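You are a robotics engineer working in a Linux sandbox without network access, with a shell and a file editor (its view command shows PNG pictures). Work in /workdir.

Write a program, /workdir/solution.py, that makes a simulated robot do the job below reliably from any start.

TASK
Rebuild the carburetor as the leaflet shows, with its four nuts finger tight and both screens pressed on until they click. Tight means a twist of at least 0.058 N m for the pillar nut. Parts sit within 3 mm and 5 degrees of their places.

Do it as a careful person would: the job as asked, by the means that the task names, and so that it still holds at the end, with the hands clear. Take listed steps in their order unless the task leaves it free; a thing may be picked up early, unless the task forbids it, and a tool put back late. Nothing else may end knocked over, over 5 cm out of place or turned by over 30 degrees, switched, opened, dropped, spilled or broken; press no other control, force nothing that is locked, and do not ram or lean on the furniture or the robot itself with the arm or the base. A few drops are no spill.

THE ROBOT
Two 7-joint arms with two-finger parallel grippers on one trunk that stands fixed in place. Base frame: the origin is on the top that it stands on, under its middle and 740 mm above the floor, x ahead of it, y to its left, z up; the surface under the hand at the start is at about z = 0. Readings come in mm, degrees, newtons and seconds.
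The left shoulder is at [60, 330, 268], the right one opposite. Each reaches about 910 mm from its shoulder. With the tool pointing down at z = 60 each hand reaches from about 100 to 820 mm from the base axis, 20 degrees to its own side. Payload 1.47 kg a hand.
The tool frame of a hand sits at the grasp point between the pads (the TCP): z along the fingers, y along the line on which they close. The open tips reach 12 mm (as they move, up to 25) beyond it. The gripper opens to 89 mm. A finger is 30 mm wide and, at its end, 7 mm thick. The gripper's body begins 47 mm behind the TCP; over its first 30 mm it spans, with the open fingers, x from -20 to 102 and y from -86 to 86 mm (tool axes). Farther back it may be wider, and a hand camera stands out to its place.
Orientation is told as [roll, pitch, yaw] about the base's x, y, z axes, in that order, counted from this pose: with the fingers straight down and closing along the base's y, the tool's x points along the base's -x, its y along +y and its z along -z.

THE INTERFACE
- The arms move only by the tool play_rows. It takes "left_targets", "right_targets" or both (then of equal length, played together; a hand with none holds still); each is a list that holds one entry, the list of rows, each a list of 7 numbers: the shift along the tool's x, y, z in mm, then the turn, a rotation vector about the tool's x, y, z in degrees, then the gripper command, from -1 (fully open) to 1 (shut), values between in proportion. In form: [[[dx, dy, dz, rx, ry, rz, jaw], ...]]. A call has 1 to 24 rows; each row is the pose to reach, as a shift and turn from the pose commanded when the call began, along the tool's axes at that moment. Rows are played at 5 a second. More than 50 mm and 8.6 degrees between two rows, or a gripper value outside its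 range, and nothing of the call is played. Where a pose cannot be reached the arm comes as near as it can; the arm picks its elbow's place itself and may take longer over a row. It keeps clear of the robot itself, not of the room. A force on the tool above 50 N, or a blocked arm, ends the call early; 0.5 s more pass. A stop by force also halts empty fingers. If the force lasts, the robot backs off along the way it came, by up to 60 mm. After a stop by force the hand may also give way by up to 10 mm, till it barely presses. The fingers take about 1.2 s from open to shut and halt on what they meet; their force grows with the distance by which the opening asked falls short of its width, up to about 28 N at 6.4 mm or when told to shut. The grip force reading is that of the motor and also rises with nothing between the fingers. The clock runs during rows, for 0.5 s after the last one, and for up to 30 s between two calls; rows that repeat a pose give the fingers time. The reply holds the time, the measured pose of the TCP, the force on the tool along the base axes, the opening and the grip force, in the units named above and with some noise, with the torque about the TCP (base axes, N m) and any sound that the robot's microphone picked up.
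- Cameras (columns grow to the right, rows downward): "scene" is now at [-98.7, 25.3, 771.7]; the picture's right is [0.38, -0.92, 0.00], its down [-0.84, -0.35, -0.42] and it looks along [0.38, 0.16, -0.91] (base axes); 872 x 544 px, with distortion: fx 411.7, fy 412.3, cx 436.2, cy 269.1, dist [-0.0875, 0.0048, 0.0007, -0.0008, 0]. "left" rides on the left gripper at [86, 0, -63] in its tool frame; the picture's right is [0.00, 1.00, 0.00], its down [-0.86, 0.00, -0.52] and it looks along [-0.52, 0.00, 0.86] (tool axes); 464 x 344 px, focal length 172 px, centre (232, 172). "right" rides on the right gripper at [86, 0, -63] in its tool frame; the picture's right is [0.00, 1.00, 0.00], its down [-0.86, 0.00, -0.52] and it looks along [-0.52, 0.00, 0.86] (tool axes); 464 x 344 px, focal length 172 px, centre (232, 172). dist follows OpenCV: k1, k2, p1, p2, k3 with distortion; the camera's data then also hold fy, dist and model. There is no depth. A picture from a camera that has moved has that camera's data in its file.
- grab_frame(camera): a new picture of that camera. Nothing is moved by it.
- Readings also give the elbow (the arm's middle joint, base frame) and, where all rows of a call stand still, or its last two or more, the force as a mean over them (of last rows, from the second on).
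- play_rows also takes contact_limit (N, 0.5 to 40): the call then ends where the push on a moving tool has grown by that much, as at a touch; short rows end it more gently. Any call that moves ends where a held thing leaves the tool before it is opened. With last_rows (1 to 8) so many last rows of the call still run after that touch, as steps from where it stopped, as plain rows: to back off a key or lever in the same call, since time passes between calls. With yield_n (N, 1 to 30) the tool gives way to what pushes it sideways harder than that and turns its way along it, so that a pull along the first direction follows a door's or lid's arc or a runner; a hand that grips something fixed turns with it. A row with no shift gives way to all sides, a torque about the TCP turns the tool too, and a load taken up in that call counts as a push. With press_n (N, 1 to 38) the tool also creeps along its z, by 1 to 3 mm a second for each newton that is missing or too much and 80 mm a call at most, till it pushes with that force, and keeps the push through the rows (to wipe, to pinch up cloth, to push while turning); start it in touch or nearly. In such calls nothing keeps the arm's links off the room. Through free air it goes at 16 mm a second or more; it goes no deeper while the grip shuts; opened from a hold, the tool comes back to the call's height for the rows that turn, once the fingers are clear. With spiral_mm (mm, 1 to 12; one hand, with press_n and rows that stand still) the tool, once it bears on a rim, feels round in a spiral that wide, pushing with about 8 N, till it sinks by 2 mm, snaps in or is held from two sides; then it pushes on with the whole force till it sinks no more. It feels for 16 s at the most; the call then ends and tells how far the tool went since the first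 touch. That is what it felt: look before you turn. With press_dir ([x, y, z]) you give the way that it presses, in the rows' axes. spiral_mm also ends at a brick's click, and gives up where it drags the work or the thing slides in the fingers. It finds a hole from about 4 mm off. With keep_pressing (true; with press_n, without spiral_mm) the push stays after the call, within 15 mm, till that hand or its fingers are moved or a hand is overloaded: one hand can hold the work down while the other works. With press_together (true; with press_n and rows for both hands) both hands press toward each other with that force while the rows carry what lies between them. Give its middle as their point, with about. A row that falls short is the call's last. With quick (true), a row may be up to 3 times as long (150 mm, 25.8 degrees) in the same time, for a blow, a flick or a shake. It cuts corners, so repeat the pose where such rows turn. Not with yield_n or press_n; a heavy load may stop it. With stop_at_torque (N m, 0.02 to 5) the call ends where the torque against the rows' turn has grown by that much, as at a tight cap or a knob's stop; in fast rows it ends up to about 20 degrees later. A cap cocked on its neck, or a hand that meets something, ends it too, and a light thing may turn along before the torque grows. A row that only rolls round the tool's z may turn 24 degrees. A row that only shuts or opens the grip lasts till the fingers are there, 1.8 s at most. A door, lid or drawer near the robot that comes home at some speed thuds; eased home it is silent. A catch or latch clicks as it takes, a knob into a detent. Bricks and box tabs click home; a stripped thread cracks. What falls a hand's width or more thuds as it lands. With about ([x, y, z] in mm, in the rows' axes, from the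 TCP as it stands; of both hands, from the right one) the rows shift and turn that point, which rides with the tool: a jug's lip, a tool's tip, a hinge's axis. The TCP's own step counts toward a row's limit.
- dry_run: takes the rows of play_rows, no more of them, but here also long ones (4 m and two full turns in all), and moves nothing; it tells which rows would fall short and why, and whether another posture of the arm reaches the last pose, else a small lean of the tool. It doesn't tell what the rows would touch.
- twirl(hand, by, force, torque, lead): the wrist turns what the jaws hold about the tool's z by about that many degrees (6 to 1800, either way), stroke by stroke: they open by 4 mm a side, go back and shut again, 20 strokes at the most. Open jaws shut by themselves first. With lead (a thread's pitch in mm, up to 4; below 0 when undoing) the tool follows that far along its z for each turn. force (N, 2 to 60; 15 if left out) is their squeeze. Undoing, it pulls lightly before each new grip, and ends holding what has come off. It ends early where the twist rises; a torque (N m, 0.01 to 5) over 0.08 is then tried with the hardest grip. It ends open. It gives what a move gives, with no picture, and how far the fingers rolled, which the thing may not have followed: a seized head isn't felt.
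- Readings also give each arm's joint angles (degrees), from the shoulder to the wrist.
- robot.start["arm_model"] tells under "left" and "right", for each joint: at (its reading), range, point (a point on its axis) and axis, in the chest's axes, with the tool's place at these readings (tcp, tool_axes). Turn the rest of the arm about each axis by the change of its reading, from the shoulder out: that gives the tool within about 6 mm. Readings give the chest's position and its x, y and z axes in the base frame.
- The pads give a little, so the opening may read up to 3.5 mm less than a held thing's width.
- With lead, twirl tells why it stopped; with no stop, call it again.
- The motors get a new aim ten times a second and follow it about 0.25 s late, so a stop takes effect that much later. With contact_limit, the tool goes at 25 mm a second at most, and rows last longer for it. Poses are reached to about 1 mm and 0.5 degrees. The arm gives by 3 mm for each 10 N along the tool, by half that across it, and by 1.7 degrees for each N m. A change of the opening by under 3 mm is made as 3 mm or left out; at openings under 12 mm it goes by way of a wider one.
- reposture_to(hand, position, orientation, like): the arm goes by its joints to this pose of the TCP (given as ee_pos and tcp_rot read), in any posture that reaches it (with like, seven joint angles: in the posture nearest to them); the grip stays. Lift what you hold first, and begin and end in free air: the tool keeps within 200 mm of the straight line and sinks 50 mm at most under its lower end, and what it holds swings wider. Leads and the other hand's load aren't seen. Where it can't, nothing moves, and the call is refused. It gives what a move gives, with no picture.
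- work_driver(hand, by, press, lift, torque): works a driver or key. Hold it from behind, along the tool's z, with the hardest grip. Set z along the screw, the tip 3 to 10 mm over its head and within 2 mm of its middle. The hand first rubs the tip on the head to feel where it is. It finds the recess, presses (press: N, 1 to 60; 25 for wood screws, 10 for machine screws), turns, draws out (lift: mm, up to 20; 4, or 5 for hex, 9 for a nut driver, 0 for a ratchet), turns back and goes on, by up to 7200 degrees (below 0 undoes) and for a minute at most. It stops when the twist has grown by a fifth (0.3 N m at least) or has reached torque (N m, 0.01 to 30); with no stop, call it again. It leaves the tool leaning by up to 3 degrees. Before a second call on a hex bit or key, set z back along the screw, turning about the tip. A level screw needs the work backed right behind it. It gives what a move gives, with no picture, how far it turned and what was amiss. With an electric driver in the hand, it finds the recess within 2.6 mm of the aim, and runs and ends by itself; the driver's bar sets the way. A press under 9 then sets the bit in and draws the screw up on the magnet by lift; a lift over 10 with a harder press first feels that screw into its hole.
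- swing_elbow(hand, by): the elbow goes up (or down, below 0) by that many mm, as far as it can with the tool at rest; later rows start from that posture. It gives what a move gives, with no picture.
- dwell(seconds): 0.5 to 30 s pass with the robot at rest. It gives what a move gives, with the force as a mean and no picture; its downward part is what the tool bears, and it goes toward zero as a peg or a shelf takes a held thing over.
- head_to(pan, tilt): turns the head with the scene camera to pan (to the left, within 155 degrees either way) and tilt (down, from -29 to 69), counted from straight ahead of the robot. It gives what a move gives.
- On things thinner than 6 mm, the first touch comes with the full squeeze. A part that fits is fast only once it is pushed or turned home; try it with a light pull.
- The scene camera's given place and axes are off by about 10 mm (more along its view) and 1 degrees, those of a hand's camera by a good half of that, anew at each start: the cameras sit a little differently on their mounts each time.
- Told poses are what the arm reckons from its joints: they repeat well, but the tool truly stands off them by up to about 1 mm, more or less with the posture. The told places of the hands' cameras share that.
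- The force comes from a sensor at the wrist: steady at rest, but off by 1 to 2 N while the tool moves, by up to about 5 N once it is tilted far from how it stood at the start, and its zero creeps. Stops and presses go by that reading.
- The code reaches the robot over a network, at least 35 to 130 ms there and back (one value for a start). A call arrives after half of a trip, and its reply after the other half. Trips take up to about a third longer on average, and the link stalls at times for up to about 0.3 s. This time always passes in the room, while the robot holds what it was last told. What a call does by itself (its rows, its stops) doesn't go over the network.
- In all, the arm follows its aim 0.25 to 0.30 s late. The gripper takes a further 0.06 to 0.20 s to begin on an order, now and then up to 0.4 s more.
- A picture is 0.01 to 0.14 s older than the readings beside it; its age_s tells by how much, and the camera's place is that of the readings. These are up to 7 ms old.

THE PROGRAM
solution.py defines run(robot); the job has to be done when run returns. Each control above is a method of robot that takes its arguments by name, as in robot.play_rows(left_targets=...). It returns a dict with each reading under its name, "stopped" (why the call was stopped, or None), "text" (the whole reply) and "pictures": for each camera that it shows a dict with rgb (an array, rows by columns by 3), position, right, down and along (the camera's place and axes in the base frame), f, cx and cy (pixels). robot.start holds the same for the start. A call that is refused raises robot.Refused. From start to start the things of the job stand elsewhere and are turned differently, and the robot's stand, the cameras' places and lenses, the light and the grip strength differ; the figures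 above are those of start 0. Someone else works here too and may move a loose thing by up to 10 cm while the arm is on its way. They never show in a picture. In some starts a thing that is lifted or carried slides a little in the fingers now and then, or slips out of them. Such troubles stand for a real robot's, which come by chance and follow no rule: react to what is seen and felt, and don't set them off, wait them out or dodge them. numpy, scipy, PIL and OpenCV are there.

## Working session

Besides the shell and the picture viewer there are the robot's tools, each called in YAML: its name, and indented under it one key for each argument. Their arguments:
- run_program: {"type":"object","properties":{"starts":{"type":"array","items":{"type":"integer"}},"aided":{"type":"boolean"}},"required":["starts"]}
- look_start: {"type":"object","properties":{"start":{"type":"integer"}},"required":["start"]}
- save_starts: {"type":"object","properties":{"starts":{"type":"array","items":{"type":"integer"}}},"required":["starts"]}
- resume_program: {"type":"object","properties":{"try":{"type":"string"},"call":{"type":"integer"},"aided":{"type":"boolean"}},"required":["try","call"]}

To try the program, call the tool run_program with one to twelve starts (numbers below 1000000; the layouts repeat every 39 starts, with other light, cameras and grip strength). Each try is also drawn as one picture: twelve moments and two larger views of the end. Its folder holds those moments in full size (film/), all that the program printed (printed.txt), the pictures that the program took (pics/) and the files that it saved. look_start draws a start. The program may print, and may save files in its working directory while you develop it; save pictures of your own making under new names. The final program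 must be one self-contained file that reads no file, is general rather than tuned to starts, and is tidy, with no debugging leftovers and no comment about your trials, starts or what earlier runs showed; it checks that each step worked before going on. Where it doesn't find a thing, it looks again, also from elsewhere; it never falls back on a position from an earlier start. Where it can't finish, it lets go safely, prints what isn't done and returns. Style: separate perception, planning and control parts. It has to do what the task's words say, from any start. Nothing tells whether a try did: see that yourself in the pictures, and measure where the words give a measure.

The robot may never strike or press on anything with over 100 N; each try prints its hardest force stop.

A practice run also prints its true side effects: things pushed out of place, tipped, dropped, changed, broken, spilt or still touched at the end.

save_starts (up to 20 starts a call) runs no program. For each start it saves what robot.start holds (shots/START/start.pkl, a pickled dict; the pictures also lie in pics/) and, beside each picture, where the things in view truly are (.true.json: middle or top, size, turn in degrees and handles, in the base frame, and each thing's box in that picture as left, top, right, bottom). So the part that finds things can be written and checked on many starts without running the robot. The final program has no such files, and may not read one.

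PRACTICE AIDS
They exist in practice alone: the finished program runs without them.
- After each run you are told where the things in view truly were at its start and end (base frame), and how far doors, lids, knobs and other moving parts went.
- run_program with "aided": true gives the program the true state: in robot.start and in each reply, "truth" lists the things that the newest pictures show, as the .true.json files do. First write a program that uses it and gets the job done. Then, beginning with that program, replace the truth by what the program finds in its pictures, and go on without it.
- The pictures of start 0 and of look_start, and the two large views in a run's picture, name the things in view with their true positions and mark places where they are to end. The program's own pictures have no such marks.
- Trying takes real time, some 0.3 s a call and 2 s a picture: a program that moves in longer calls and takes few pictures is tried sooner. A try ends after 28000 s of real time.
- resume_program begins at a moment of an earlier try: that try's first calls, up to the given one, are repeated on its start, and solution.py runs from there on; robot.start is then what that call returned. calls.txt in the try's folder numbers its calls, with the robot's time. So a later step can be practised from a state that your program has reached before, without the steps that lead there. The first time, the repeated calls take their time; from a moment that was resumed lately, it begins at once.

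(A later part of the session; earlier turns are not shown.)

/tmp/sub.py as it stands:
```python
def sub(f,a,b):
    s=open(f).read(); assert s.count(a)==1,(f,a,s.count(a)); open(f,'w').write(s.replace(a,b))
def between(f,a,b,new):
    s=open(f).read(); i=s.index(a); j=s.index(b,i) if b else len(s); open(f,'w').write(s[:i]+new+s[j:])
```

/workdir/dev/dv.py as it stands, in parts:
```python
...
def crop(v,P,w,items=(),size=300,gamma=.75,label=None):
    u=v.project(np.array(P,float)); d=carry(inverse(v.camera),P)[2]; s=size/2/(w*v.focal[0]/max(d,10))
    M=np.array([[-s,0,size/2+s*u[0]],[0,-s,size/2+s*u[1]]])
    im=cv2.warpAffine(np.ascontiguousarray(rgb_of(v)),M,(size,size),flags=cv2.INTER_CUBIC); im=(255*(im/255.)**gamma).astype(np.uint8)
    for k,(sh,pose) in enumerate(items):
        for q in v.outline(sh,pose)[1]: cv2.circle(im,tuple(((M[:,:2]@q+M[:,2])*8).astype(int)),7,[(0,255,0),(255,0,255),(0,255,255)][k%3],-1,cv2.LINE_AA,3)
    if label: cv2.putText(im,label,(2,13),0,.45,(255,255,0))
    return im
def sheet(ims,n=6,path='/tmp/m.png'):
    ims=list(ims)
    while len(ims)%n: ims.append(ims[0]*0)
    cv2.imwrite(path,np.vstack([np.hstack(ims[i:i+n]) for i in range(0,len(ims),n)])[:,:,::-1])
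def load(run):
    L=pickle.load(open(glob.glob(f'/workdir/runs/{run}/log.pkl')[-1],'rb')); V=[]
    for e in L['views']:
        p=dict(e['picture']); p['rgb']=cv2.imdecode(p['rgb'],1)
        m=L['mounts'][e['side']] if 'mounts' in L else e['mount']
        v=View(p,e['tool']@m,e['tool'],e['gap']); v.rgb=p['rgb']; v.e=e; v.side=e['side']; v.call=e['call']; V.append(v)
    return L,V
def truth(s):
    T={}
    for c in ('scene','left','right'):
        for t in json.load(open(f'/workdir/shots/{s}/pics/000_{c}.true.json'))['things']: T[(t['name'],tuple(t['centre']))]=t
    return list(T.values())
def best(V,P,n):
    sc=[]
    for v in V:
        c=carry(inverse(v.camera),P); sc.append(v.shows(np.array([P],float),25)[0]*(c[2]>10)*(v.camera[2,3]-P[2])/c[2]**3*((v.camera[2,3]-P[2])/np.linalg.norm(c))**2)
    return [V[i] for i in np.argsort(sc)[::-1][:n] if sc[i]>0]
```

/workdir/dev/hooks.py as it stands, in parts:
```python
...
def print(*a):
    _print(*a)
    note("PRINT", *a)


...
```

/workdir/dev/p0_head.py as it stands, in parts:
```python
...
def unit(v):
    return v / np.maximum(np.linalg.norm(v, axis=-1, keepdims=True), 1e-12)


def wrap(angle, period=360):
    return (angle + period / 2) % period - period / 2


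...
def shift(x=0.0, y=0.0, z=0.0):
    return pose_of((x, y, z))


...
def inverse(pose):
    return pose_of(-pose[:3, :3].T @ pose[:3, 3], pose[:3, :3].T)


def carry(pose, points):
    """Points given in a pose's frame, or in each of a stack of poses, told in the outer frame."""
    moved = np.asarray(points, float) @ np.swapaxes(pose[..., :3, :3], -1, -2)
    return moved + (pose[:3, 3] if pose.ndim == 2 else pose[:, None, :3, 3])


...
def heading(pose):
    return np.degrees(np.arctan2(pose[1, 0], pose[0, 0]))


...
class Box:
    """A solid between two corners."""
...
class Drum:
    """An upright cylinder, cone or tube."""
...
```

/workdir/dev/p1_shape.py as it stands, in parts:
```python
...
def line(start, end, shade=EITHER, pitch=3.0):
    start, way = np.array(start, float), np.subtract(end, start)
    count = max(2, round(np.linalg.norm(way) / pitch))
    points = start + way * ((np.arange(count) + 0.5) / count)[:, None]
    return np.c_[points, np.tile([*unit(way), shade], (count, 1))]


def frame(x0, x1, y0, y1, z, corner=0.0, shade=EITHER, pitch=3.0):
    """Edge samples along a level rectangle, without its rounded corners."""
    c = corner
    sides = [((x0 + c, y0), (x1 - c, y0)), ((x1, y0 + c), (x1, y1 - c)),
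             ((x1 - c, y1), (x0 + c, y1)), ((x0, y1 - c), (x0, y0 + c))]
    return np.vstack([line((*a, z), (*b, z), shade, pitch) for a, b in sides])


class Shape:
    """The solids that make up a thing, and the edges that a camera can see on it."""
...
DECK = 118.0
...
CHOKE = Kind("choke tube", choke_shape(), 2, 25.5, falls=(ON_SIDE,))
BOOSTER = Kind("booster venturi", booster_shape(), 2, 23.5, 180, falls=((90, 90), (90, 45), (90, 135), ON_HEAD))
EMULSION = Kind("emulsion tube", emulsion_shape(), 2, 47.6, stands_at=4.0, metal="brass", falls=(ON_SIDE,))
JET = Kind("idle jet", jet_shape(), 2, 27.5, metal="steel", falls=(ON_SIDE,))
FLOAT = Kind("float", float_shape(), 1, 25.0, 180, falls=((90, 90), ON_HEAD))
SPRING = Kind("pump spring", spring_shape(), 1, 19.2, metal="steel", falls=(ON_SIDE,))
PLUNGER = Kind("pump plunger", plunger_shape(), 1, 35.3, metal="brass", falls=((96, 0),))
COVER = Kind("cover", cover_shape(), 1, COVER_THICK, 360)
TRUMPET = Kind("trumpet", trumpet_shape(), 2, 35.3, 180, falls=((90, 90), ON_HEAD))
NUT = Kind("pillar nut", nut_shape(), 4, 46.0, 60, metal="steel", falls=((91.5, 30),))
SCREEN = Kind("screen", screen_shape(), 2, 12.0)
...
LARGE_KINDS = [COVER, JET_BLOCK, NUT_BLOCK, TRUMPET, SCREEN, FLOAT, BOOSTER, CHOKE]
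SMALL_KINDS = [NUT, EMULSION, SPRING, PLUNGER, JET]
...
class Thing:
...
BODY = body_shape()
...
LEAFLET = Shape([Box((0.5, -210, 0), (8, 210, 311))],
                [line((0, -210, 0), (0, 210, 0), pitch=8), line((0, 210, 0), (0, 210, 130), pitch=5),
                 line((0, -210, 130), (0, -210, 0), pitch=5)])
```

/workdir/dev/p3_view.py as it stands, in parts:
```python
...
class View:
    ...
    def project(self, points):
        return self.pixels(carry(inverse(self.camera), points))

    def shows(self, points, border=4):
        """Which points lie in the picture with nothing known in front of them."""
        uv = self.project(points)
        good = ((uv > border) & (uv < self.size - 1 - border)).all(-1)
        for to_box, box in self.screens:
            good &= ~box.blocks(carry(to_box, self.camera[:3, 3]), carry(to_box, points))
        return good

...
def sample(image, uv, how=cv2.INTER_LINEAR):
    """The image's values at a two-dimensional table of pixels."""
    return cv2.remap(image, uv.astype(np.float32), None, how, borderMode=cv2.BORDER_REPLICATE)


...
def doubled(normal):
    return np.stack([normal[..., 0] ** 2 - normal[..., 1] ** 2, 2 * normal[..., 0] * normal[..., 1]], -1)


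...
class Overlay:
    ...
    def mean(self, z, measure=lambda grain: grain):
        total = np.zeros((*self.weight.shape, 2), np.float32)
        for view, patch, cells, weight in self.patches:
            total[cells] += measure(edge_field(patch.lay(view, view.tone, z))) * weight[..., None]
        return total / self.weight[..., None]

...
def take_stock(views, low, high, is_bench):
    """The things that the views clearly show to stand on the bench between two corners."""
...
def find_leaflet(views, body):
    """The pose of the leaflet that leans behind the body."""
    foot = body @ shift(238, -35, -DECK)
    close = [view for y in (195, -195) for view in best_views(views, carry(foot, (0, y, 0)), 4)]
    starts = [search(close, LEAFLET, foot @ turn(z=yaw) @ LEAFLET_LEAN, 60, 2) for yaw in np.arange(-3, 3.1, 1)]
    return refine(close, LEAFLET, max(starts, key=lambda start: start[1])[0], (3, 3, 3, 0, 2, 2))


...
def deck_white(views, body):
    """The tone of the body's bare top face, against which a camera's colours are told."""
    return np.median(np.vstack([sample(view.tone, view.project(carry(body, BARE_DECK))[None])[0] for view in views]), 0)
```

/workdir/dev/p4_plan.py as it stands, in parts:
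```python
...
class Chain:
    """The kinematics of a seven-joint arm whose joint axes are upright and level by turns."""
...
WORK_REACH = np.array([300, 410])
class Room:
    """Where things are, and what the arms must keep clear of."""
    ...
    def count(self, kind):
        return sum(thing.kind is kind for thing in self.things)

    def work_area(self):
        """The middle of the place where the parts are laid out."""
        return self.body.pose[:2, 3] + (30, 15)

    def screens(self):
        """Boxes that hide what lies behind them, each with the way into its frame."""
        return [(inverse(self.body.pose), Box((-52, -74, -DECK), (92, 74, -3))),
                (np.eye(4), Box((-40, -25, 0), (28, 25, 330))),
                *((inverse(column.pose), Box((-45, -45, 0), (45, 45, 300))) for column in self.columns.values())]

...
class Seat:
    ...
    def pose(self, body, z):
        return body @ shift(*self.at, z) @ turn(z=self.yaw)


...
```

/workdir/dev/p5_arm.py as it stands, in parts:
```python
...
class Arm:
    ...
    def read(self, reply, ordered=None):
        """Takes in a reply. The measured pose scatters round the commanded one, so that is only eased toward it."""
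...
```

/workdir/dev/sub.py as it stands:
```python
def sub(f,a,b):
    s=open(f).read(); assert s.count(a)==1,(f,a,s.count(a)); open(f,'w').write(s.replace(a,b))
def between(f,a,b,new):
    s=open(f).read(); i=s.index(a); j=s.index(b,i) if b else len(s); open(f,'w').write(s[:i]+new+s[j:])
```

View /tmp/m.png

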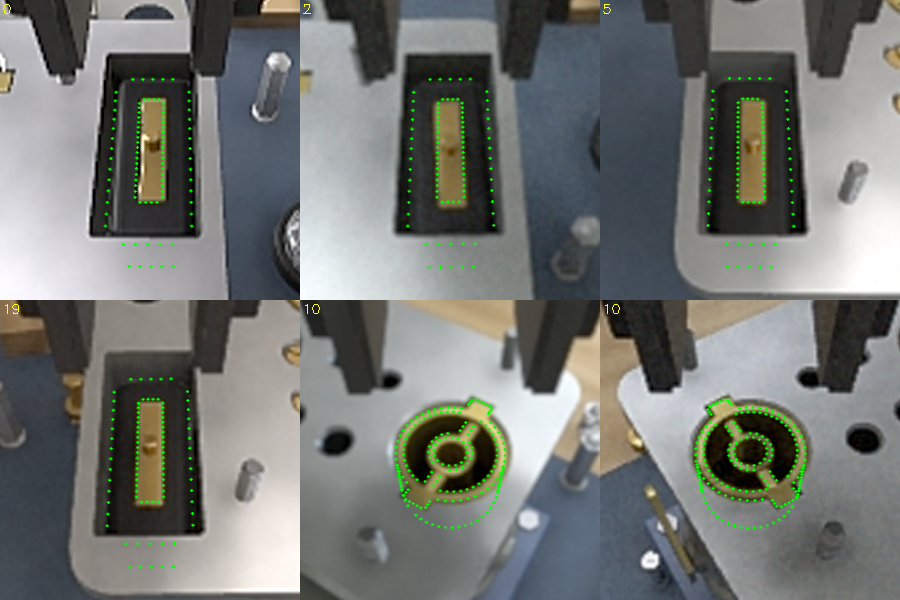

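```bash
cd /workdir/dev; cat det.py evdet.py; ls /tmp/stock*; cd ../runs; for s in 13 14; do echo == $s; grep -v "seen\|gripped\|held\|site\|lowered\|suspects" 021_start$s/notes.txt | cut -c1-220 | head -28; done
```

```text
exec(open('dv.py').read())
import time
NAME={'choke tube':CHOKE,'booster venturi':BOOSTER,'emulsion tube':EMULSION,'idle jet':JET,'fuel float':FLOAT,'pump spring':SPRING,'pump plunger':PLUNGER,'carburetor cover':COVER,'air trumpet':TRUMPET,'pillar nut':NUT,'gauze screen':SCREEN}
RUNS={s:f'009_start{s}' for s in (0,1,2,3,4,5,7,8,12,15,17,18)}; RUNS.update({s:f'008_start{s}' for s in (6,9,11)})
def prep(s):
    L,V=load(RUNS[s]); b=L['body']
    for v in V: v.screens+=[(inverse(b),Box((-52,-74,-118),(92,74,-2)))]+[(shift(-60,-y),Box((-45,-45,0),(45,45,300))) for y in (330,-330)]+[(np.eye(4),Box((-40,-25,0),(28,25,330)))]
    for side in ('left','right'):
        vs=[v for v in V if v.side==side]
        if vs:
            w=np.median(np.vstack([sample(v.tone,v.project(carry(b,[(38,0,0),(-35,0,0),(38,20,0),(-35,20,0),(45,-20,0)]))[None])[0] for v in vs[:4]]),axis=0)
            for v in vs: v.white=w
    return L,V,b
def region(b,pitch):
    ch=Chart(np.maximum(b[:2,3]+(-300,-420),(-30,-9999)),b[:2,3]+(370,450),pitch); Q=ch.points(0); P=carry(inverse(b),Q)
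    ok=(P[...,1]>-405)&(P[...,1]<425)&~((np.abs(P[...,0]-20)<74)&(np.abs(P[...,1])<88))&~((P[...,0]>240)&(np.abs(P[...,1]+25)<190))&(P[...,0]<360)
    for y in (330,-330,0): ok&=np.linalg.norm(Q[...,:2]-(60*(y!=0),y),axis=-1)>(72 if y else 58)
    return ch,ok
def note(*a): print(*[np.round(x,2) if isinstance(x,(float,np.floating)) else x for x in a])
def bench(b):
    def f(Q):
        P=carry(inverse(b),Q)
        ok=(P[...,1]>-405)&(P[...,1]<425)&~((np.abs(P[...,0]-18)<69)&(np.abs(P[...,1])<89))&~((P[...,0]>240)&(np.abs(P[...,1]+25)<190))&(P[...,0]<360)
        for y in (330,-330,0): ok&=np.linalg.norm(Q[...,:2]-(60*(y!=0),y),axis=-1)>(72 if y else 58)
        return ok
    return np.maximum(b[:2,3]+(-300,-420),(-30,-9999)),b[:2,3]+(370,450),f
exec(open('det.py').read())
ALL={}; SP=[]
def note(*a): SP.append((a[1],round(a[2],2),a[3].round().tolist()))
for s in (eval(sys.argv[1]) if len(sys.argv)>1 else RUNS):
    L,V,b=prep(s); t0=time.time(); SP.clear()
    F=take_stock(V,*bench(b))
    for f in F: f.score=1.
    bad=[]
    for t in truth(s):
        k=NAME.get(t['name'].replace('trumpet','air trumpet') if t['name']=='trumpet' else t['name']); 
        if k is None: continue
        d=[np.linalg.norm(carry(f.pose,(20*(k is COVER),0,0))[:2]-t['centre'][:2]) for f in F if f.kind is k]
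        if min(d,default=99)>2.5: bad.append((k.name,t['centre'][:2],round(float(min(d,default=99)),1)))
    miss={k.name:k.count-sum(f.kind is k for f in F) for k in LARGE_KINDS+SMALL_KINDS if sum(f.kind is k for f in F)<k.count}
    low={k.name:min(f.score for f in F if f.kind is k) for k in LARGE_KINDS+SMALL_KINDS if any(f.kind is k for f in F)}
    print(s,f'{time.time()-t0:.0f}s','BAD',bad,'MISS',miss,'weak',[(f.kind.name,round(float(f.score),2),f.pose[:2,3].round().tolist()) for f in F if f.score<(0.6 if f.kind in LARGE_KINDS else .38)],'rivals',[x for x in SP if x[1]>low[x[0]]-.1])
    pickle.dump((b,[(f.kind.name,f.pose,f.score) for f in F]),open(f'/tmp/stock{s}.pkl','wb'))
/tmp/stock0.pkl
/tmp/stock1.pkl
/tmp/stock11.pkl
/tmp/stock12.pkl
/tmp/stock15.pkl
/tmp/stock17.pkl
/tmp/stock18.pkl
/tmp/stock2.pkl
/tmp/stock3.pkl
/tmp/stock4.pkl
/tmp/stock5.pkl
/tmp/stock6.pkl
/tmp/stock7.pkl
/tmp/stock8.pkl
/tmp/stock9.pkl
== 13
[11 24s] calibrated left 5 0.94 [306.17  24.97] 0.15 12
[48 86s] calibrated right 5 0.93 [305.09  25.76] 0.22 8
[64 108s] found 22
[65 108s] PLAN choke tube [131.  69.] right 2.49 lean 0 0 to [305.  71. 106.]
[79 161s]  sunk? 5.1
[82 162s] PLAN choke tube [457.  66.] right 4.41 lean 0 0 to [305. -19. 106.]
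[96 191s]  sunk? 4.9
[99 193s] PLAN booster venturi [ 386. -260.] right 2.28 lean 0 0 to [305.  71. 108.]
[114 221s]  sunk? 4.9
[116 223s]   seated [ 0.48 -0.96 -0.29] -0.33 0.85
[116 223s] PRINT Setback: the booster venturi can't be reached.
[116 223s] SETBACK [305.1  71.4 186.7] 33.1
[131 266s]   recognise booster venturi [414.52 -18.29] 3 [(np.float64(0.8), 0), (np.float64(0.33), 90), (np.float64(0.31), 90), (np.float64(0.28), 90), (np.float64(0.28), 90), (np.float64(0.36), 90), (np.float64(0.25), 9
[131 266s] FOUND booster venturi [414.8  -18.53  10.89] 0 0.8
[131 266s] PRINT Setback: the booster venturi can't be reached.
[131 266s] SETBACK [474.  -18.4  85. ] 29.9
[146 314s]   recognise booster venturi [414.35 -18.44] 3 [(np.float64(0.8), 0), (np.float64(0.32), 90), (np.float64(0.29), 90), (np.float64(0.32), 90), (np.float64(0.23), 90), (np.float64(0.29), 90), (np.float64(0.28), 9
[146 314s] FOUND booster venturi [414.67 -18.43  10.35] 0 0.8
[146 314s] PRINT Setback: the booster venturi can't be reached.
[146 314s] SETBACK [475.  -18.3  85.4] 29.9
[161 358s]   recognise booster venturi [414.79 -19.03] 3 [(np.float64(0.8), 0), (np.float64(0.31), 90), (np.float64(0.31), 90), (np.float64(0.29), 90), (np.float64(0.24), 90), (np.float64(0.35), 90), (np.float64(0.25), 9
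[161 358s] FOUND booster venturi [414.62 -18.71  11.01] 0 0.8
[161 358s] PRINT Setback: the booster venturi can't be reached.
[161 358s] SETBACK [474.7 -18.5  84.6] 29.9
[176 401s]   recognise booster venturi [414.84 -19.17] 3 [(np.float64(0.78), 0), (np.float64(0.31), 90), (np.float64(0.31), 90), (np.float64(0.32), 90), (np.float64(0.36), 90), (np.float64(0.3), 90), (np.float64(0.25), 9
[176 401s] FOUND booster venturi [414.75 -18.69  11.  ] 0 0.78
[176 401s] PRINT Setback: the booster venturi can't be reached.
[176 401s] SETBACK [475.2 -18.4  83.5] 29.9
== 14
[11 26s] calibrated left 5 0.93 [304.84 224.94] -0.12 17
[57 103s] calibrated right 5 0.94 [305.3  224.34] 0.01 4
[65 120s] found 22
[66 120s] PLAN choke tube [172.  45.] right 2.24 lean 0 0 to [305. 269. 106.]
[82 177s]  sunk? 4.8
[85 179s] PLAN choke tube [470. 108.] right 2.28 lean 0 0 to [305. 179. 106.]
[99 206s]  sunk? 4.8
[102 208s] PLAN booster venturi [ 379. -105.] right 2.46 lean 0 0 to [305. 269. 108.]
[116 234s]  sunk? 4.8
[118 236s]   seated [-0.57 -0.39 -1.05] 0.1 0.8
[119 236s] PLAN booster venturi [ 302. -153.] right 2.64 lean 0 0 to [305. 179. 108.]
[133 263s]  sunk? 4.8
[135 265s]   seated [ 0.59 -1.27 -0.18] 0.02 0.85
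[136 265s]   dry run: right hand would fall short: row 8, 9, 10, 11, 12, 13, 14, 15, 16, 17, 18, 19, 20, 21, 22, 23, 24 (row 8: joint 7 at its end (1 is at the shoulder); short by 5.0 mm and 53.0 degrees; another posture
[137 265s]   dry run: right hand would fall short: row 8, 9, 10, 11 (row 8: joint 7 at its end (1 is at the shoulder); short by 5.0 mm and 53.0 degrees; another posture of the arm reaches the last pose)
[138 265s] PLAN emulsion tube [489.   7.] right 4.42 lean 0 0 to [322. 235.  88.]
[151 293s]  sunk? 4.4
[154 295s] PLAN emulsion tube [485.  52.] right 5.73 lean 0 0 to [322. 214.  88.]
[168 322s]  sunk? 4.4
[171 324s] PLAN idle jet [310. -87.] right 5.38 lean 0 0 to [291. 235. 104.]
[185 351s]  sunk? 5.9
[187 353s] PRINT Setback: the idle jet can't be reached.
[187 353s] SETBACK [291.6 235.9 186.5] 2.0
[211 403s]   recognise idle jet [311.02 133.89] 4 [(np.float64(0.39), 0), (np.float64(0.18), 90), (np.float64(0.19), 90)]
[217 424s]   recognise idle jet [445.86 264.07] 2 [(np.float64(0.17), 0), (np.float64(0.18), 90), (np.float64(0.15), 90)]
[221 432s]   recognise idle jet [284.87  33.38] 2 [(np.float64(0.26), 0), (np.float64(0.14), 90), (np.float64(0.2), 90)]
[221 432s] FOUND idle jet [311.59 133.95  14.04] 0 0.39
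[221 432s] PRINT Setback: the idle jet can't be reached.
```

```bash
cd /workdir/dev; cat > /tmp/a.py <<'E'
exec(open('dv.py').read())
ims=[]
for s,P in ((13,(414,-19,12)),(14,(311,134,14)),(16,(521,106,14)),(10,(503,-123,28)),(10,(205,401,5))):
    L,V=load(f'021_start{s}')
    for v in best(V,np.array(P,float),4): ims.append(crop(v,P,70,size=300,label=f'{s} {v.call}'))
    while len(ims)%4: ims.append(ims[0]*0)
sheet(ims,4)
E
python3 - < /tmp/a.py
```

```text
(no output)
```

View /tmp/m.png

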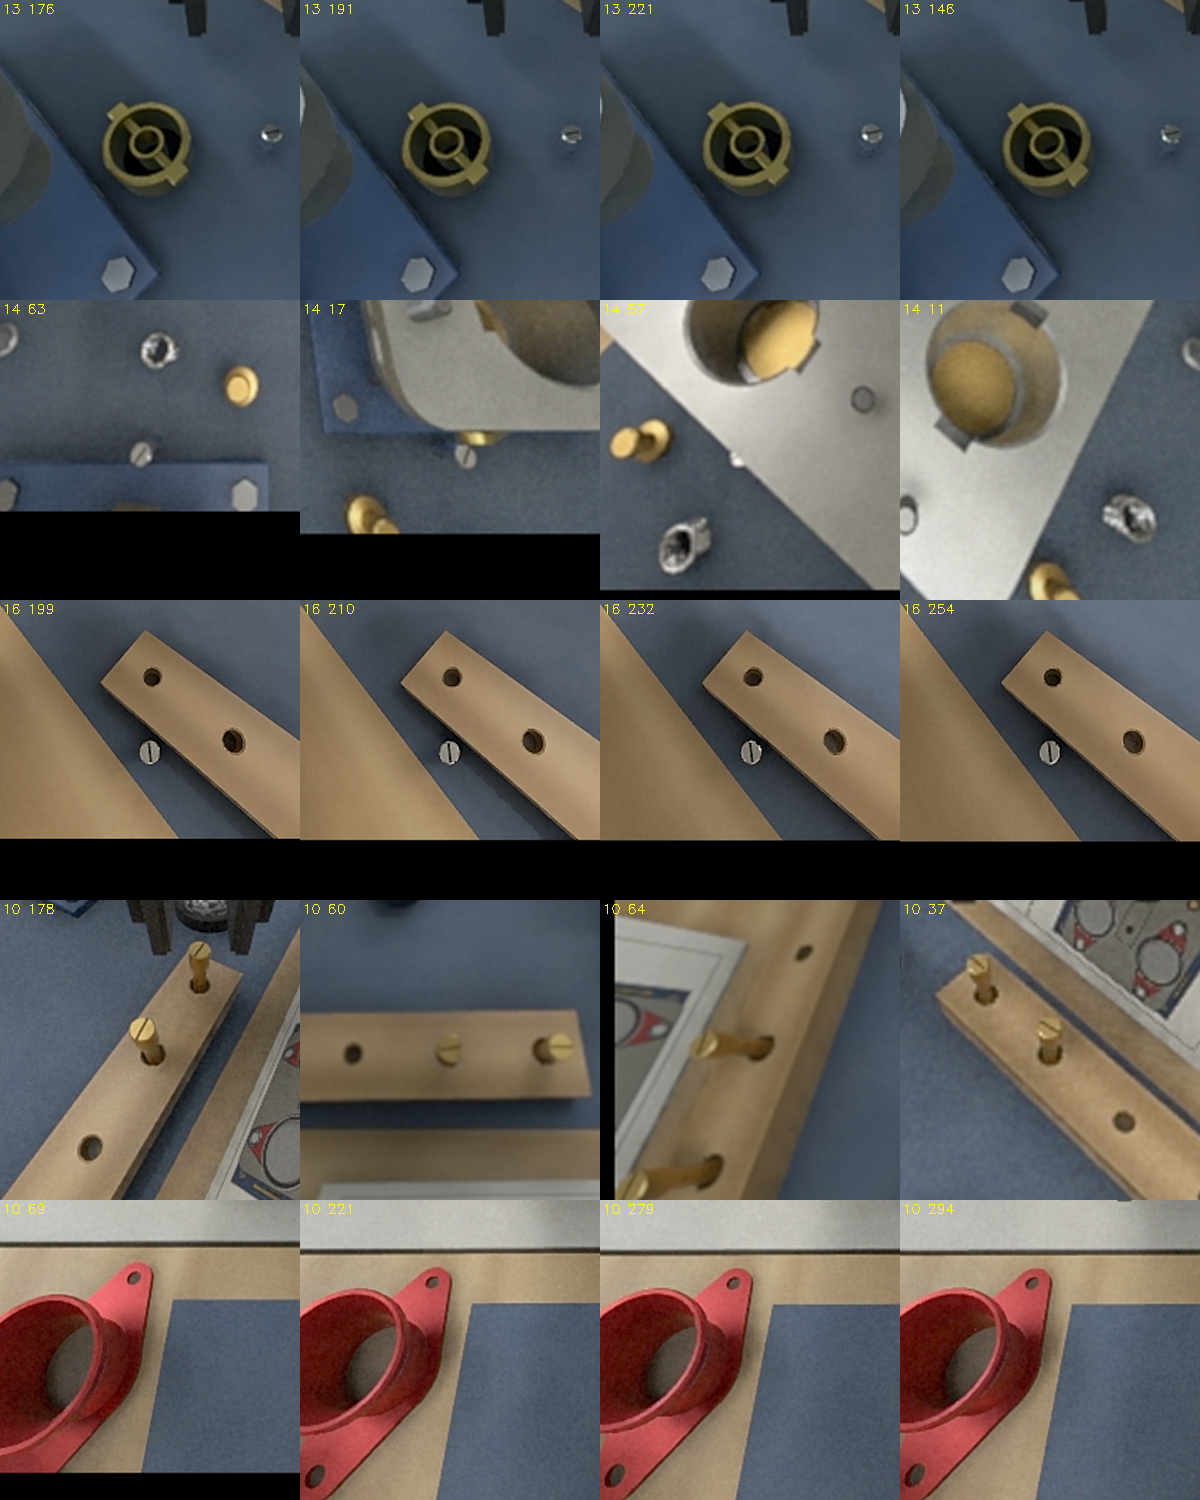

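```bash
cd /workdir/dev; cat > /tmp/a.py <<'E'
exec(open('dv.py').read())
# low views that show the body from the side, from different directions
cand=[]
for run in ['021_start13','021_start14','021_start0','021_start2','021_start19','021_start5','021_start16']:
    L,V=load(run); b=L['body']
    for v in V:
        c=carry(inverse(b),v.camera[:3,3]); P=carry(b,(20,0,-60))
        uv=v.project(P); d=carry(inverse(v.camera),P)[2]
        if d>40 and v.shows(np.array([P]),50)[0] and np.hypot(c[0]-20,c[1])>140:
            az=np.degrees(np.arctan2(c[1],c[0]-20)); el=np.degrees(np.arctan2(c[2]+60,np.hypot(c[0]-20,c[1])))
            cand.append((az,el,d,v,b,run))
ims=[]
for a in range(-180,180,30):
    cs=[c for c in cand if abs(wrap(c[0]-a))<16]
    if cs:
        c=min(cs,key=lambda c:c[1]+c[2]/12); v,b=c[3],c[4]
        wire=Shape([Drum(1,500,501)],[frame(-52,92,-74,74,0),frame(-52,92,-87,87,-98)])
        ims.append(crop(v,carry(b,(20,0,-55)),125,[(wire,b)],size=400,label=f'az{c[0]:.0f} el{c[1]:.0f} {c[5]} {v.call}'))
sheet(ims,4)
E
python3 - < /tmp/a.py
```

```text
(no output)
```

View /tmp/m.png

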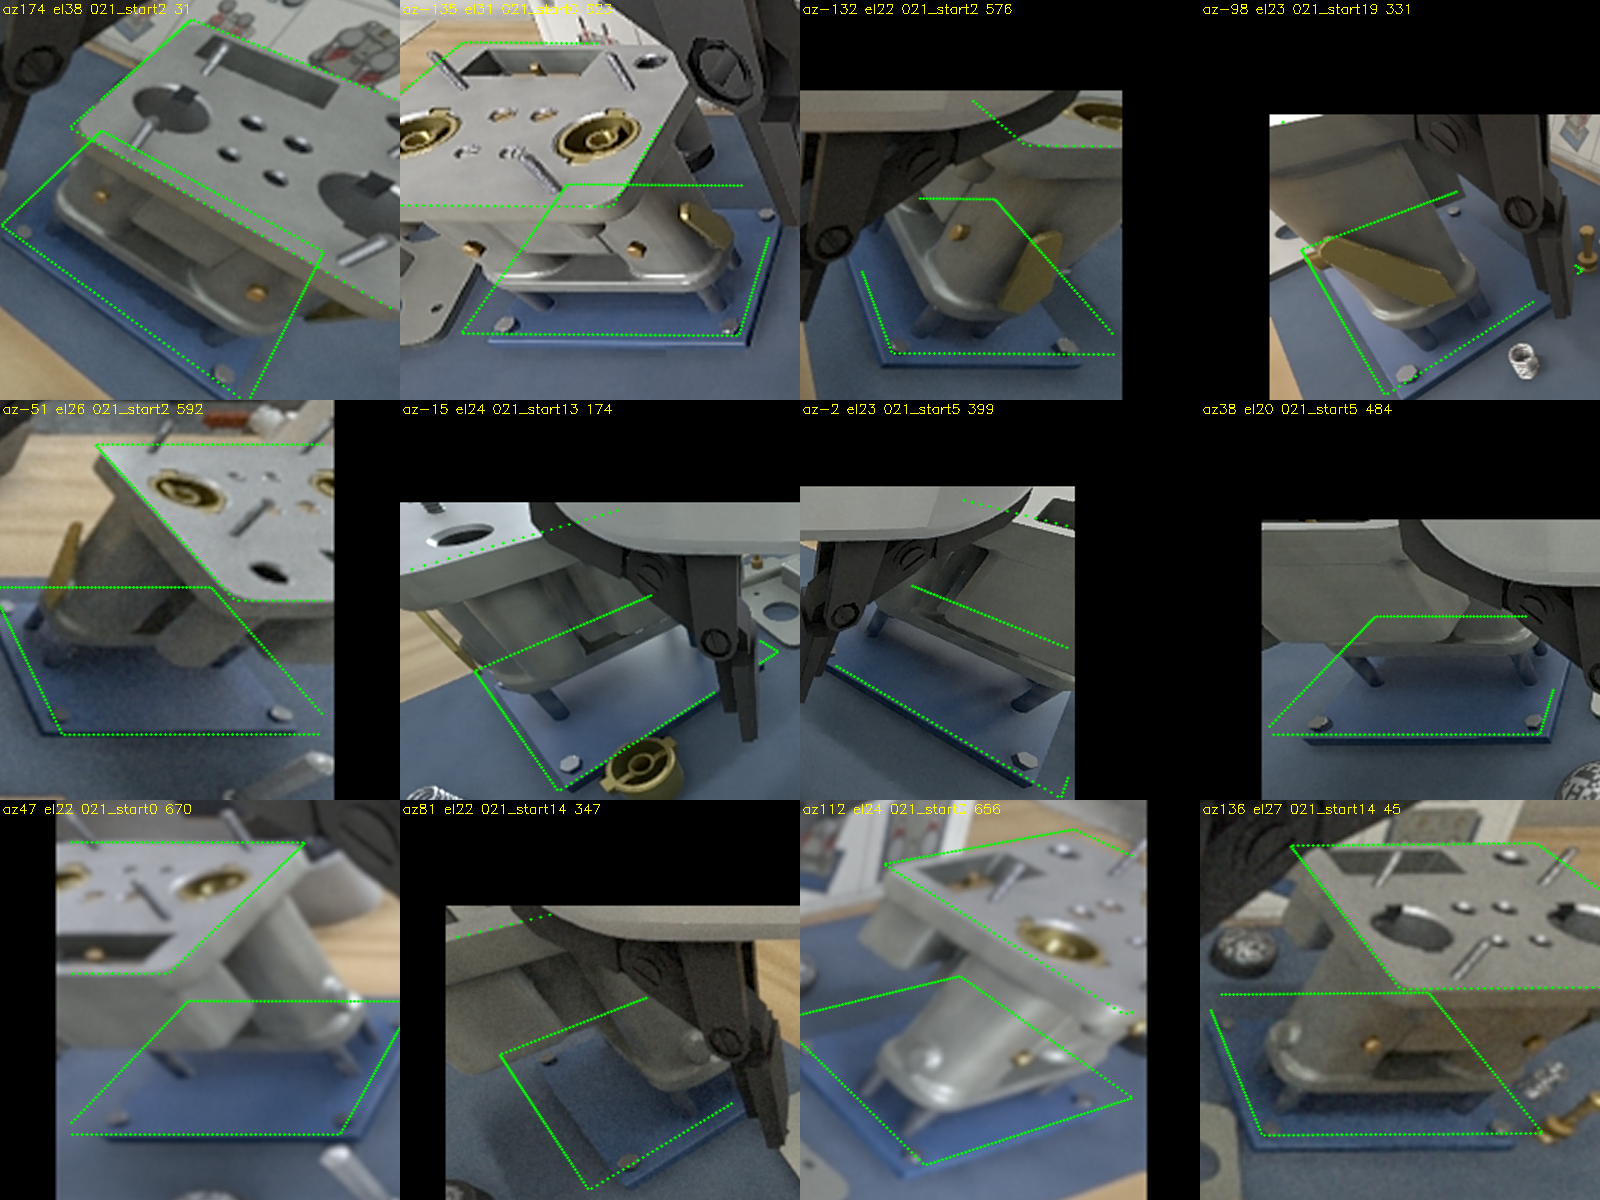

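```bash
cd /workdir/dev; cat > /tmp/a.py <<'E'
exec(open('dv.py').read())
VV=[]
for run in ['021_start13','021_start14','021_start0','021_start2','021_start19','021_start5']:
    L,V=load(run); b=L['body']
    for v in V:
        v.camera=inverse(b)@v.camera; v.screens=[(tb@b,box) for tb,box in v.screens]; v.run=run
        c=v.camera[:3,3]
        if np.linalg.norm(c-(20,0,-60))<300: VV.append(v)
print(len(VV)); pickle.dump([(v.run,v.call) for v in VV],open('/tmp/vv.pkl','wb'))
def sweep(name,p0,p1,ax,r0,r1,side):
    # line from p0 to p1 ; sweep along axis ax and z
    A,Z=np.meshgrid(np.arange(*r0,0.5),np.arange(*r1,0.5)); S=np.zeros((A.size,3)); S[:,ax]=A.ravel(); S[:,2]=Z.ravel()
    sh=Shape([Drum(1,900,901)],[line(p0,p1)]); mid=(np.array(p0)+p1)/2+S.mean(0)
    vs=[v for v in VV if side(v.camera[:3,3]) and v.shows(mid[None],20)[0]]
    tot=np.zeros(len(S))
    for v in vs:
        P=sh.edges[:,:3]+S.mean(0); uv=v.project(P); n=unit(v.project(P+.1*sh.edges[:,3:6])-uv)[:,::-1]*[-1,1]; ok=v.shows(P)
        if ok.sum()>3: tot+=(sample(v.grain,v.project(sh.edges[ok,:3]+S[:,None]))*doubled(n[ok])).sum(2).mean(1)
    tot=(tot/len(vs)).reshape(A.shape).astype(np.float32); pk=(tot>=cv2.dilate(tot,np.ones((7,7))))
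    o=np.argsort(-tot[pk])[:5]; print(name,len(vs),[(float(A[pk][i]),float(Z[pk][i]),round(float(tot[pk][i]),2)) for i in o])
sweep('plate front',(0,-60,0),(0,60,0),0,(70,105),(-122,-100),lambda c:c[0]>110)
sweep('plate back',(0,-60,0),(0,60,0),0,(-70,-35),(-122,-100),lambda c:c[0]<-70)
sweep('plate left',(-30,0,0),(70,0,0),1,(70,100),(-122,-100),lambda c:c[1]>100)
sweep('plate right',(-30,0,0),(70,0,0),1,(-100,-70),(-122,-100),lambda c:c[1]<-100)
sweep('deck under back',(0,-50,0),(0,50,0),0,(-56,-48),(-25,-4),lambda c:c[0]<-130)
sweep('deck under right',(-30,0,0),(70,0,0),1,(-78,-70),(-25,-4),lambda c:c[1]<-150)
sweep('flange back',(0,-45,0),(0,45,0),0,(-55,-20),(-100,-60),lambda c:c[0]<-130)
sweep('bowl front',(0,-5,0),(0,50,0),0,(80,96),(-60,-20),lambda c:c[0]>140)
E
python3 - < /tmp/a.py
```

```text
669
plate front 152 [(79.5, -111.5, 0.9), (76.5, -121.5, 0.78), (70.0, -100.5, 0.05), (74.5, -102.0, 0.05), (104.5, -119.0, 0.01)]
plate back 89 [(-50.0, -113.0, 0.82), (-49.5, -116.5, 0.81), (-51.0, -106.5, 0.76), (-35.5, -100.5, 0.37), (-55.5, -121.0, 0.33)]
plate left 131 [(85.0, -112.0, 0.82), (83.5, -119.5, 0.73), (70.0, -104.5, 0.26), (70.0, -122.0, 0.16), (79.0, -105.0, 0.16)]
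plate right 111 [(-84.5, -111.0, 0.91), (-82.5, -119.0, 0.8), (-90.5, -118.0, 0.42), (-71.0, -104.5, 0.18), (-79.0, -105.5, 0.11)]
deck under back 14 [(-48.5, -4.5, 0.64), (-53.0, -8.0, 0.6), (-53.0, -25.0, 0.29), (-55.5, -22.5, 0.29)]
deck under right 30 [(-71.0, -4.5, 0.74), (-74.0, -9.0, 0.5), (-70.5, -12.5, 0.42), (-77.0, -5.0, 0.4), (-78.0, -24.5, -0.03)]
flange back 21 [(-30.0, -83.0, 0.96), (-38.0, -71.5, 0.86), (-54.5, -99.5, 0.68), (-26.0, -79.5, 0.66), (-31.0, -100.0, 0.63)]
bowl front 83 [(89.5, -42.0, 0.67), (84.5, -50.5, 0.53), (80.0, -20.5, 0.24), (95.5, -44.5, 0.12), (94.0, -53.0, 0.08)]
```

```bash
cd /workdir/dev; cat > /tmp/a.py <<'E'
exec(open('dv.py').read())
VV=[]
for run in ['021_start13','021_start14','021_start0','021_start2','021_start19','021_start5']:
    L,V=load(run); b=L['body']
    for v in V:
        v.camera=inverse(b)@v.camera; v.screens=[(tb@b,box) for tb,box in v.screens]; v.run=run
        c=v.camera[:3,3]
        if np.linalg.norm(c-(20,0,-60))<260: VV.append(v)
def ortho(vs,ax,val,u,z,s=3):
    U,Z=np.meshgrid(np.arange(*u,1/s),np.arange(z[1],z[0],-1/s)); P=np.zeros((*U.shape,3)); P[...,ax]=val; P[...,1-ax]=U; P[...,2]=Z
    ims=[]
    for v in vs:
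        im=sample(v.rgb,v.project(P)).astype(np.float32); ok=v.shows(P); im*=128/np.percentile(v.rgb,60); im[~ok]=np.nan; ims.append(im)
    im=np.clip(np.nan_to_num(np.nanmedian(ims,0)),0,255).astype(np.uint8).copy()
    for a in range(-100,101,20): cv2.line(im,(int((a-u[0])*s),0),(int((a-u[0])*s),6),(255,255,0)); cv2.putText(im,str(a),(int((a-u[0])*s)-10,18),0,.35,(255,255,0))
    for a in range(-120,1,20): cv2.line(im,(0,int((z[1]-a)*s)),(6,int((z[1]-a)*s)),(255,255,0)); cv2.putText(im,str(a),(8,int((z[1]-a)*s)+4),0,.35,(255,255,0))
    cv2.putText(im,f'{ax} {val} n{len(vs)}',(200,im.shape[0]-5),0,.5,(0,255,0))
    return im
R=[v for v in VV if v.camera[1,3]<-150 and v.shows(np.array([(0,-80,-70.)]),15)[0]]
Lf=[v for v in VV if v.camera[1,3]>150 and v.shows(np.array([(0,80,-70.)]),15)[0]]
F=[v for v in VV if v.camera[0,3]>170 and v.shows(np.array([(80,0,-50.)]),15)[0]]
B=[v for v in VV if v.camera[0,3]<-120 and v.shows(np.array([(-30,0,-70.)]),15)[0]]
ims=[ortho(R,1,y,(-80,100),(-125,10)) for y in (-72,-77,-82)]+[ortho(Lf,1,y,(-80,100),(-125,10)) for y in (62,70,74)]+[ortho(F,0,x,(-90,90),(-125,10)) for x in (84,89)]+[ortho(B,0,-30,(-90,90),(-125,10))]
sheet(ims,3)
E
python3 - < /tmp/a.py 2>&1 | grep -v Warn
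```

```text
(no output)
```

View /tmp/m.png

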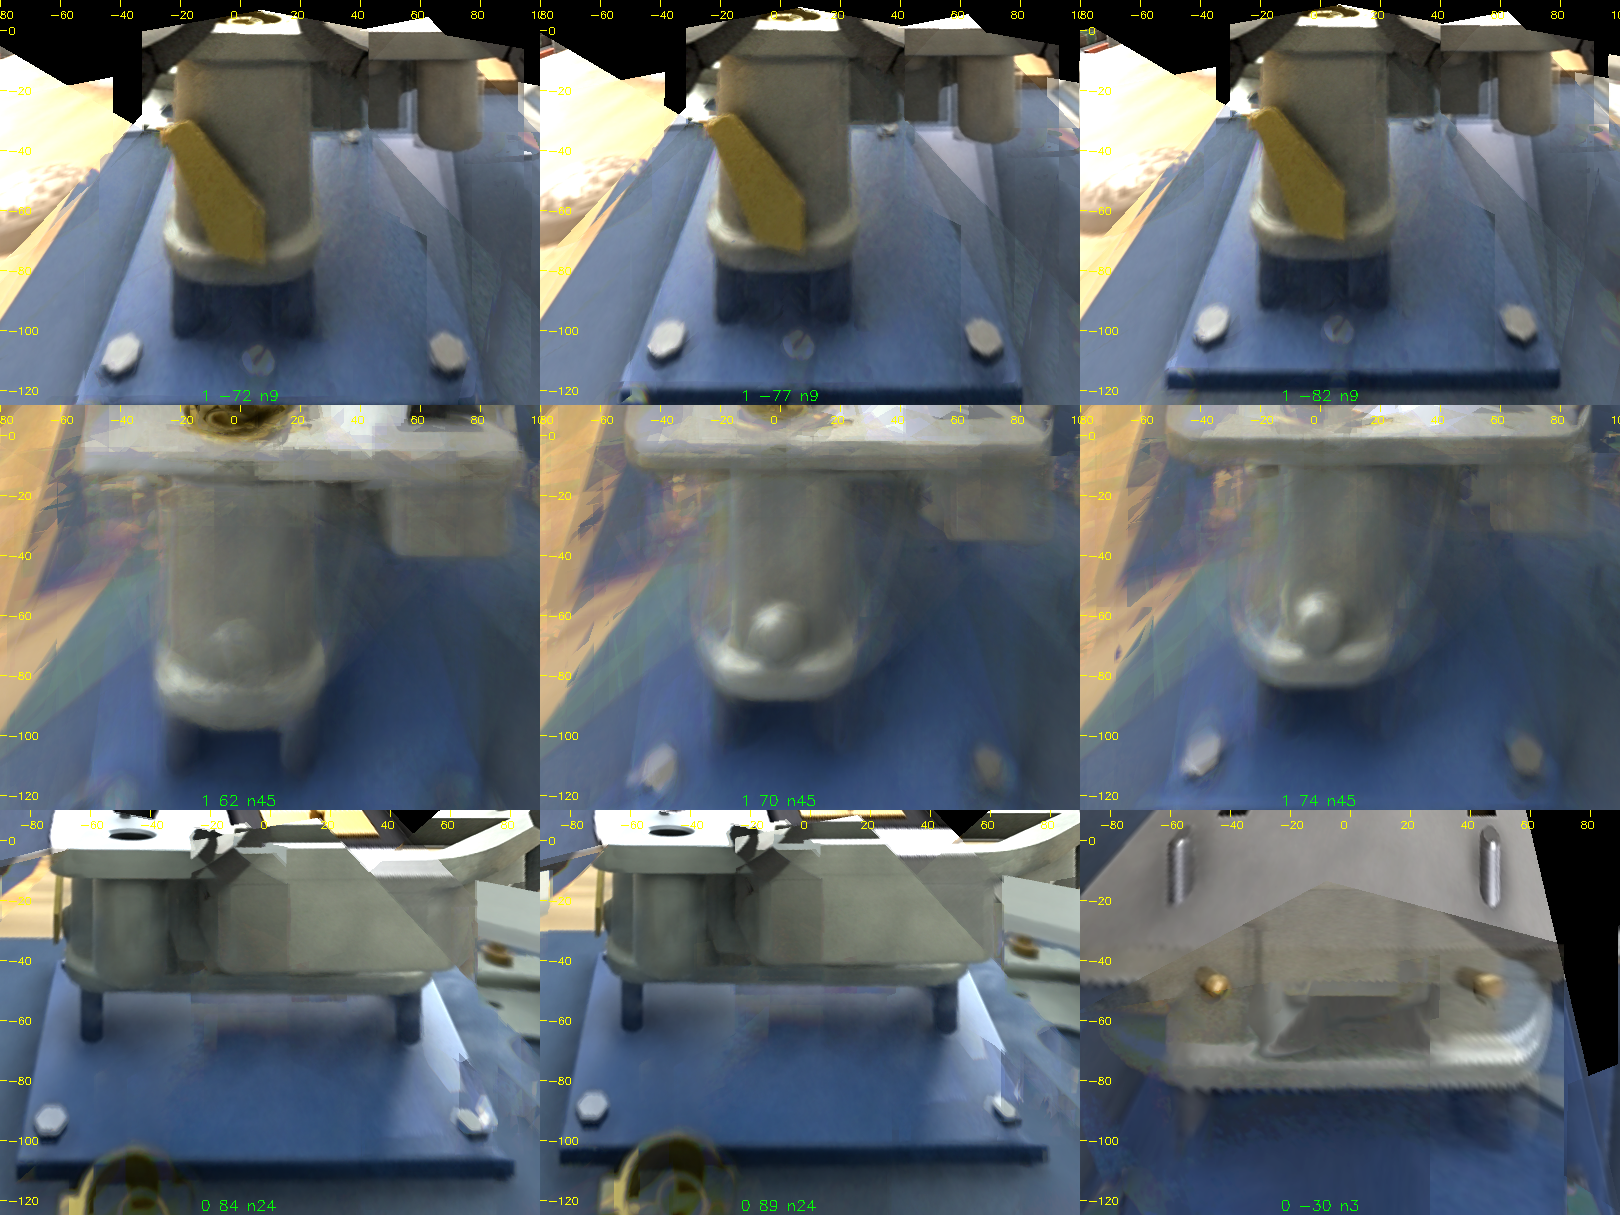

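```bash
cd /workdir/dev; cat > /tmp/a.py <<'E'
exec(open('sub.py').read())
between('p1_shape.py','BODY_BLOCK = ','\n# The leaflet','''BODY_BLOCK = Shape([Box((-52, -74, -11), (92, 74, 0)), Box((-37, -77, -DECK), (32, 77, 0)), Box((30, -60, -52), (90, 63, 0)),
                    Box((-50.5, -85.5, -DECK), (80.5, 85.5, 10.5 - DECK)), Box((-26, -83, -77), (11, -74, -26))] + BODY.solids)
''')
between('p4_plan.py','    def screens(self):','    def is_bench','''    def screens(self):
        """Boxes that hide what lies behind them, each with the way into its frame."""
        corners = [(-50, -72), (90, -72), (90, 72), (-50, 72), (-50, -72)]
        body = [Box((*a, -10), (*b, 0)) for a, b in zip(corners, corners[1:])] + [Box((-50, -72, -110), (80, 72, -20))]
        return [*((inverse(self.body.pose), box) for box in body), (np.eye(4), Box((-40, -25, 0), (28, 25, 330))),
                *((inverse(column.pose), Box((-45, -45, 0), (45, 45, 300))) for column in self.columns.values())]

''')
E
python3 - < /tmp/a.py
cat > det.py <<'E'
exec(open('dv.py').read())
import time
NAME={'choke tube':CHOKE,'booster venturi':BOOSTER,'emulsion tube':EMULSION,'idle jet':JET,'fuel float':FLOAT,'pump spring':SPRING,'pump plunger':PLUNGER,'carburetor cover':COVER,'air trumpet':TRUMPET,'pillar nut':NUT,'gauze screen':SCREEN}
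K={k.name:k for k in LARGE_KINDS+SMALL_KINDS}
RUNS={s:f'009_start{s}' for s in (0,1,2,3,4,5,7,8,12,15,17,18)}; RUNS.update({s:f'008_start{s}' for s in (6,9,11)})
RUNS.update({s:f'021_start{s}' for s in (0,2,5,10,13,14,16,19)}); RUNS=dict(sorted(RUNS.items()))
def note(*a): print(*[np.round(x,2) if isinstance(x,(float,np.floating)) else x for x in a])
def new_room(s,b):
    st=pickle.load(open(f'/workdir/shots/{s%39}/start.pkl','rb'))
    C={h:Chain(st['arm_model'][h],np.array(st['chest position'])) for h in ('left','right')}
    return Room(list(C.values()),b),C
def prep(s,run=None):
    """survey views of a run, with a room"""
    run=run or RUNS[s]
    L,V=load(run); b=L['body']; room,C=new_room(s,b)
    if os.path.exists(f'/workdir/runs/{run}/notes.txt'):
        n=[int(l[1:].split()[0]) for l in open(f'/workdir/runs/{run}/notes.txt') if '] found ' in l]
        if n: V=[v for v in V if v.call<=n[0]]
    for v in V: v.screens+=room.screens()
    for side in ('left','right'):
        vs=[v for v in V if v.side==side]
        if vs:
            w=deck_white(vs[:4],b)
            for v in vs: v.white=w
    room.leaflet=Thing(LEAFLET,find_leaflet(V,b))
    return room,C,V
E
cat > evdet.py <<'E'
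exec(open('det.py').read())
def note(*a): pass
for s in (eval(sys.argv[1]) if len(sys.argv)>1 else RUNS):
    room,C,V=prep(s); t0=time.time(); m=room.work_area(); b=room.body.pose
    F=take_stock(V,m-WORK_REACH-30,m+WORK_REACH+30,room.is_bench)
    bad=[]
    for t in truth(s):
        k=NAME.get(t['name'].replace('trumpet','air trumpet') if t['name']=='trumpet' else t['name']); 
        if k is None: continue
        d=[np.linalg.norm(carry(f.pose,(20*(k is COVER),0,0))[:2]-t['centre'][:2]) for f in F if f.kind is k]
        if min(d,default=99)>2.5: bad.append((k.name,t['centre'][:2],round(float(min(d,default=99)),1)))
    miss={k.name:k.count-sum(f.kind is k for f in F) for k in LARGE_KINDS+SMALL_KINDS if sum(f.kind is k for f in F)<k.count}
    print(s,f'{time.time()-t0:.0f}s','BAD',bad,'MISS',miss,'leaflet',(inverse(b)@room.leaflet.pose)[:3,3],round(heading(room.leaflet.pose),1),flush=True)
    pickle.dump((b,[(f.kind.name,f.pose) for f in F],room.leaflet.pose),open(f'/workdir/dev/stock/{s}.pkl','wb'))
E
cat > evplan.py <<'E'
exec(open('det.py').read())
def setup(s):
    b,F,leaf=pickle.load(open(f'/workdir/dev/stock/{s}.pkl','rb'))
    room,C=new_room(s,b); room.things=[Thing(K[n].shape,p,K[n]) for n,p in F]
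    room.leaflet=Thing(LEAFLET,leaf)
    for t in truth(s):
        k=NAME.get(t['name'])
        if k in SMALL_KINDS and room.count(k)<k.count and all(np.hypot(*(f.pose[:2,3]-t['centre'][:2]))>8 for f in room.things if f.kind is k):
            room.things.append(Thing(k.shape,shift(*t['centre'][:2],k.stands_at),k))
    return room,C,b
E
mkdir -p stock; rm stock.pkl; (python3 evdet.py "range(0,10)" > /tmp/o1 2>&1 & python3 evdet.py "range(10,20)" > /tmp/o2 2>&1; wait); cat /tmp/o1 /tmp/o2
```

```text
0 23s BAD [('pump spring', [127.0, -155.0], 99.0)] MISS {'pump spring': 1} leaflet [ 230.1   -44.68 -118.19] 0.0
1 25s BAD [] MISS {} leaflet [ 240.19  -56.07 -111.92] 1.4
2 23s BAD [] MISS {} leaflet [ 229.77  -12.25 -118.58] 0.0
3 22s BAD [] MISS {} leaflet [ 245.42    6.37 -113.44] 0.6
4 20s BAD [('emulsion tube', [458.0, -54.0], 46.1), ('pump spring', [277.0, -132.0], 99.0)] MISS {'emulsion tube': 1, 'pump spring': 1} leaflet [ 230.5    -0.05 -118.01] 0.1
5 23s BAD [('booster venturi', [479.0, 94.0], 2.5), ('emulsion tube', [452.0, -118.0], 99.0), ('emulsion tube', [430.0, -158.0], 99.0), ('trumpet', [545.0, 417.0], 3.8), ('pillar nut', [171.0, 360.0], 73.4)] MISS {'pillar nut': 1, 'emulsion tube': 2} leaflet [ 222.39    8.58 -115.47] 2.1
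6 23s BAD [] MISS {} leaflet [ 228.93  -16.42 -116.54] 0.0
7 23s BAD [('pump spring', [500.0, -293.0], 99.0)] MISS {'pump spring': 1} leaflet [ 229.59    8.43 -118.5 ] 0.0
8 25s BAD [('pump spring', [214.0, 107.0], 99.0)] MISS {'pump spring': 1} leaflet [ 229.53    0.27 -117.74] -0.0
9 23s BAD [('pump spring', [160.0, -150.0], 99.0)] MISS {'pump spring': 1} leaflet [ 229.63    1.13 -117.41] -0.0
10 23s BAD [('emulsion tube', [503.0, -123.0], 46.7), ('idle jet', [574.0, -240.0], 336.8)] MISS {'emulsion tube': 1, 'idle jet': 1} leaflet [ 246.3     6.82 -113.48] 0.9
11 22s BAD [] MISS {} leaflet [ 230.21   11.53 -116.31] 0.1
12 23s BAD [] MISS {} leaflet [ 229.61   -0.25 -119.83] -0.1
13 23s BAD [] MISS {} leaflet [ 248.23  -12.   -112.78] 0.1
14 23s BAD [] MISS {} leaflet [ 229.48    1.09 -118.71] -0.1
15 21s BAD [('idle jet', [418.0, 360.0], 82.8), ('pump plunger', [433.0, 442.0], 99.0)] MISS {'pump plunger': 1, 'idle jet': 1} leaflet [ 241.34   -1.77 -113.65] 0.1
16 21s BAD [] MISS {} leaflet [ 230.18  -42.76 -117.33] 0.1
17 20s BAD [] MISS {} leaflet [ 230.08    7.16 -118.1 ] -0.1
18 25s BAD [('idle jet', [245.0, 322.0], 241.9), ('pump spring', [445.0, 249.0], 99.0)] MISS {'pump spring': 1, 'idle jet': 1} leaflet [ 227.95  -46.88 -114.02] -0.2
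19 24s BAD [] MISS {} leaflet [ 240.5    20.44 -113.3 ] 0.6
```

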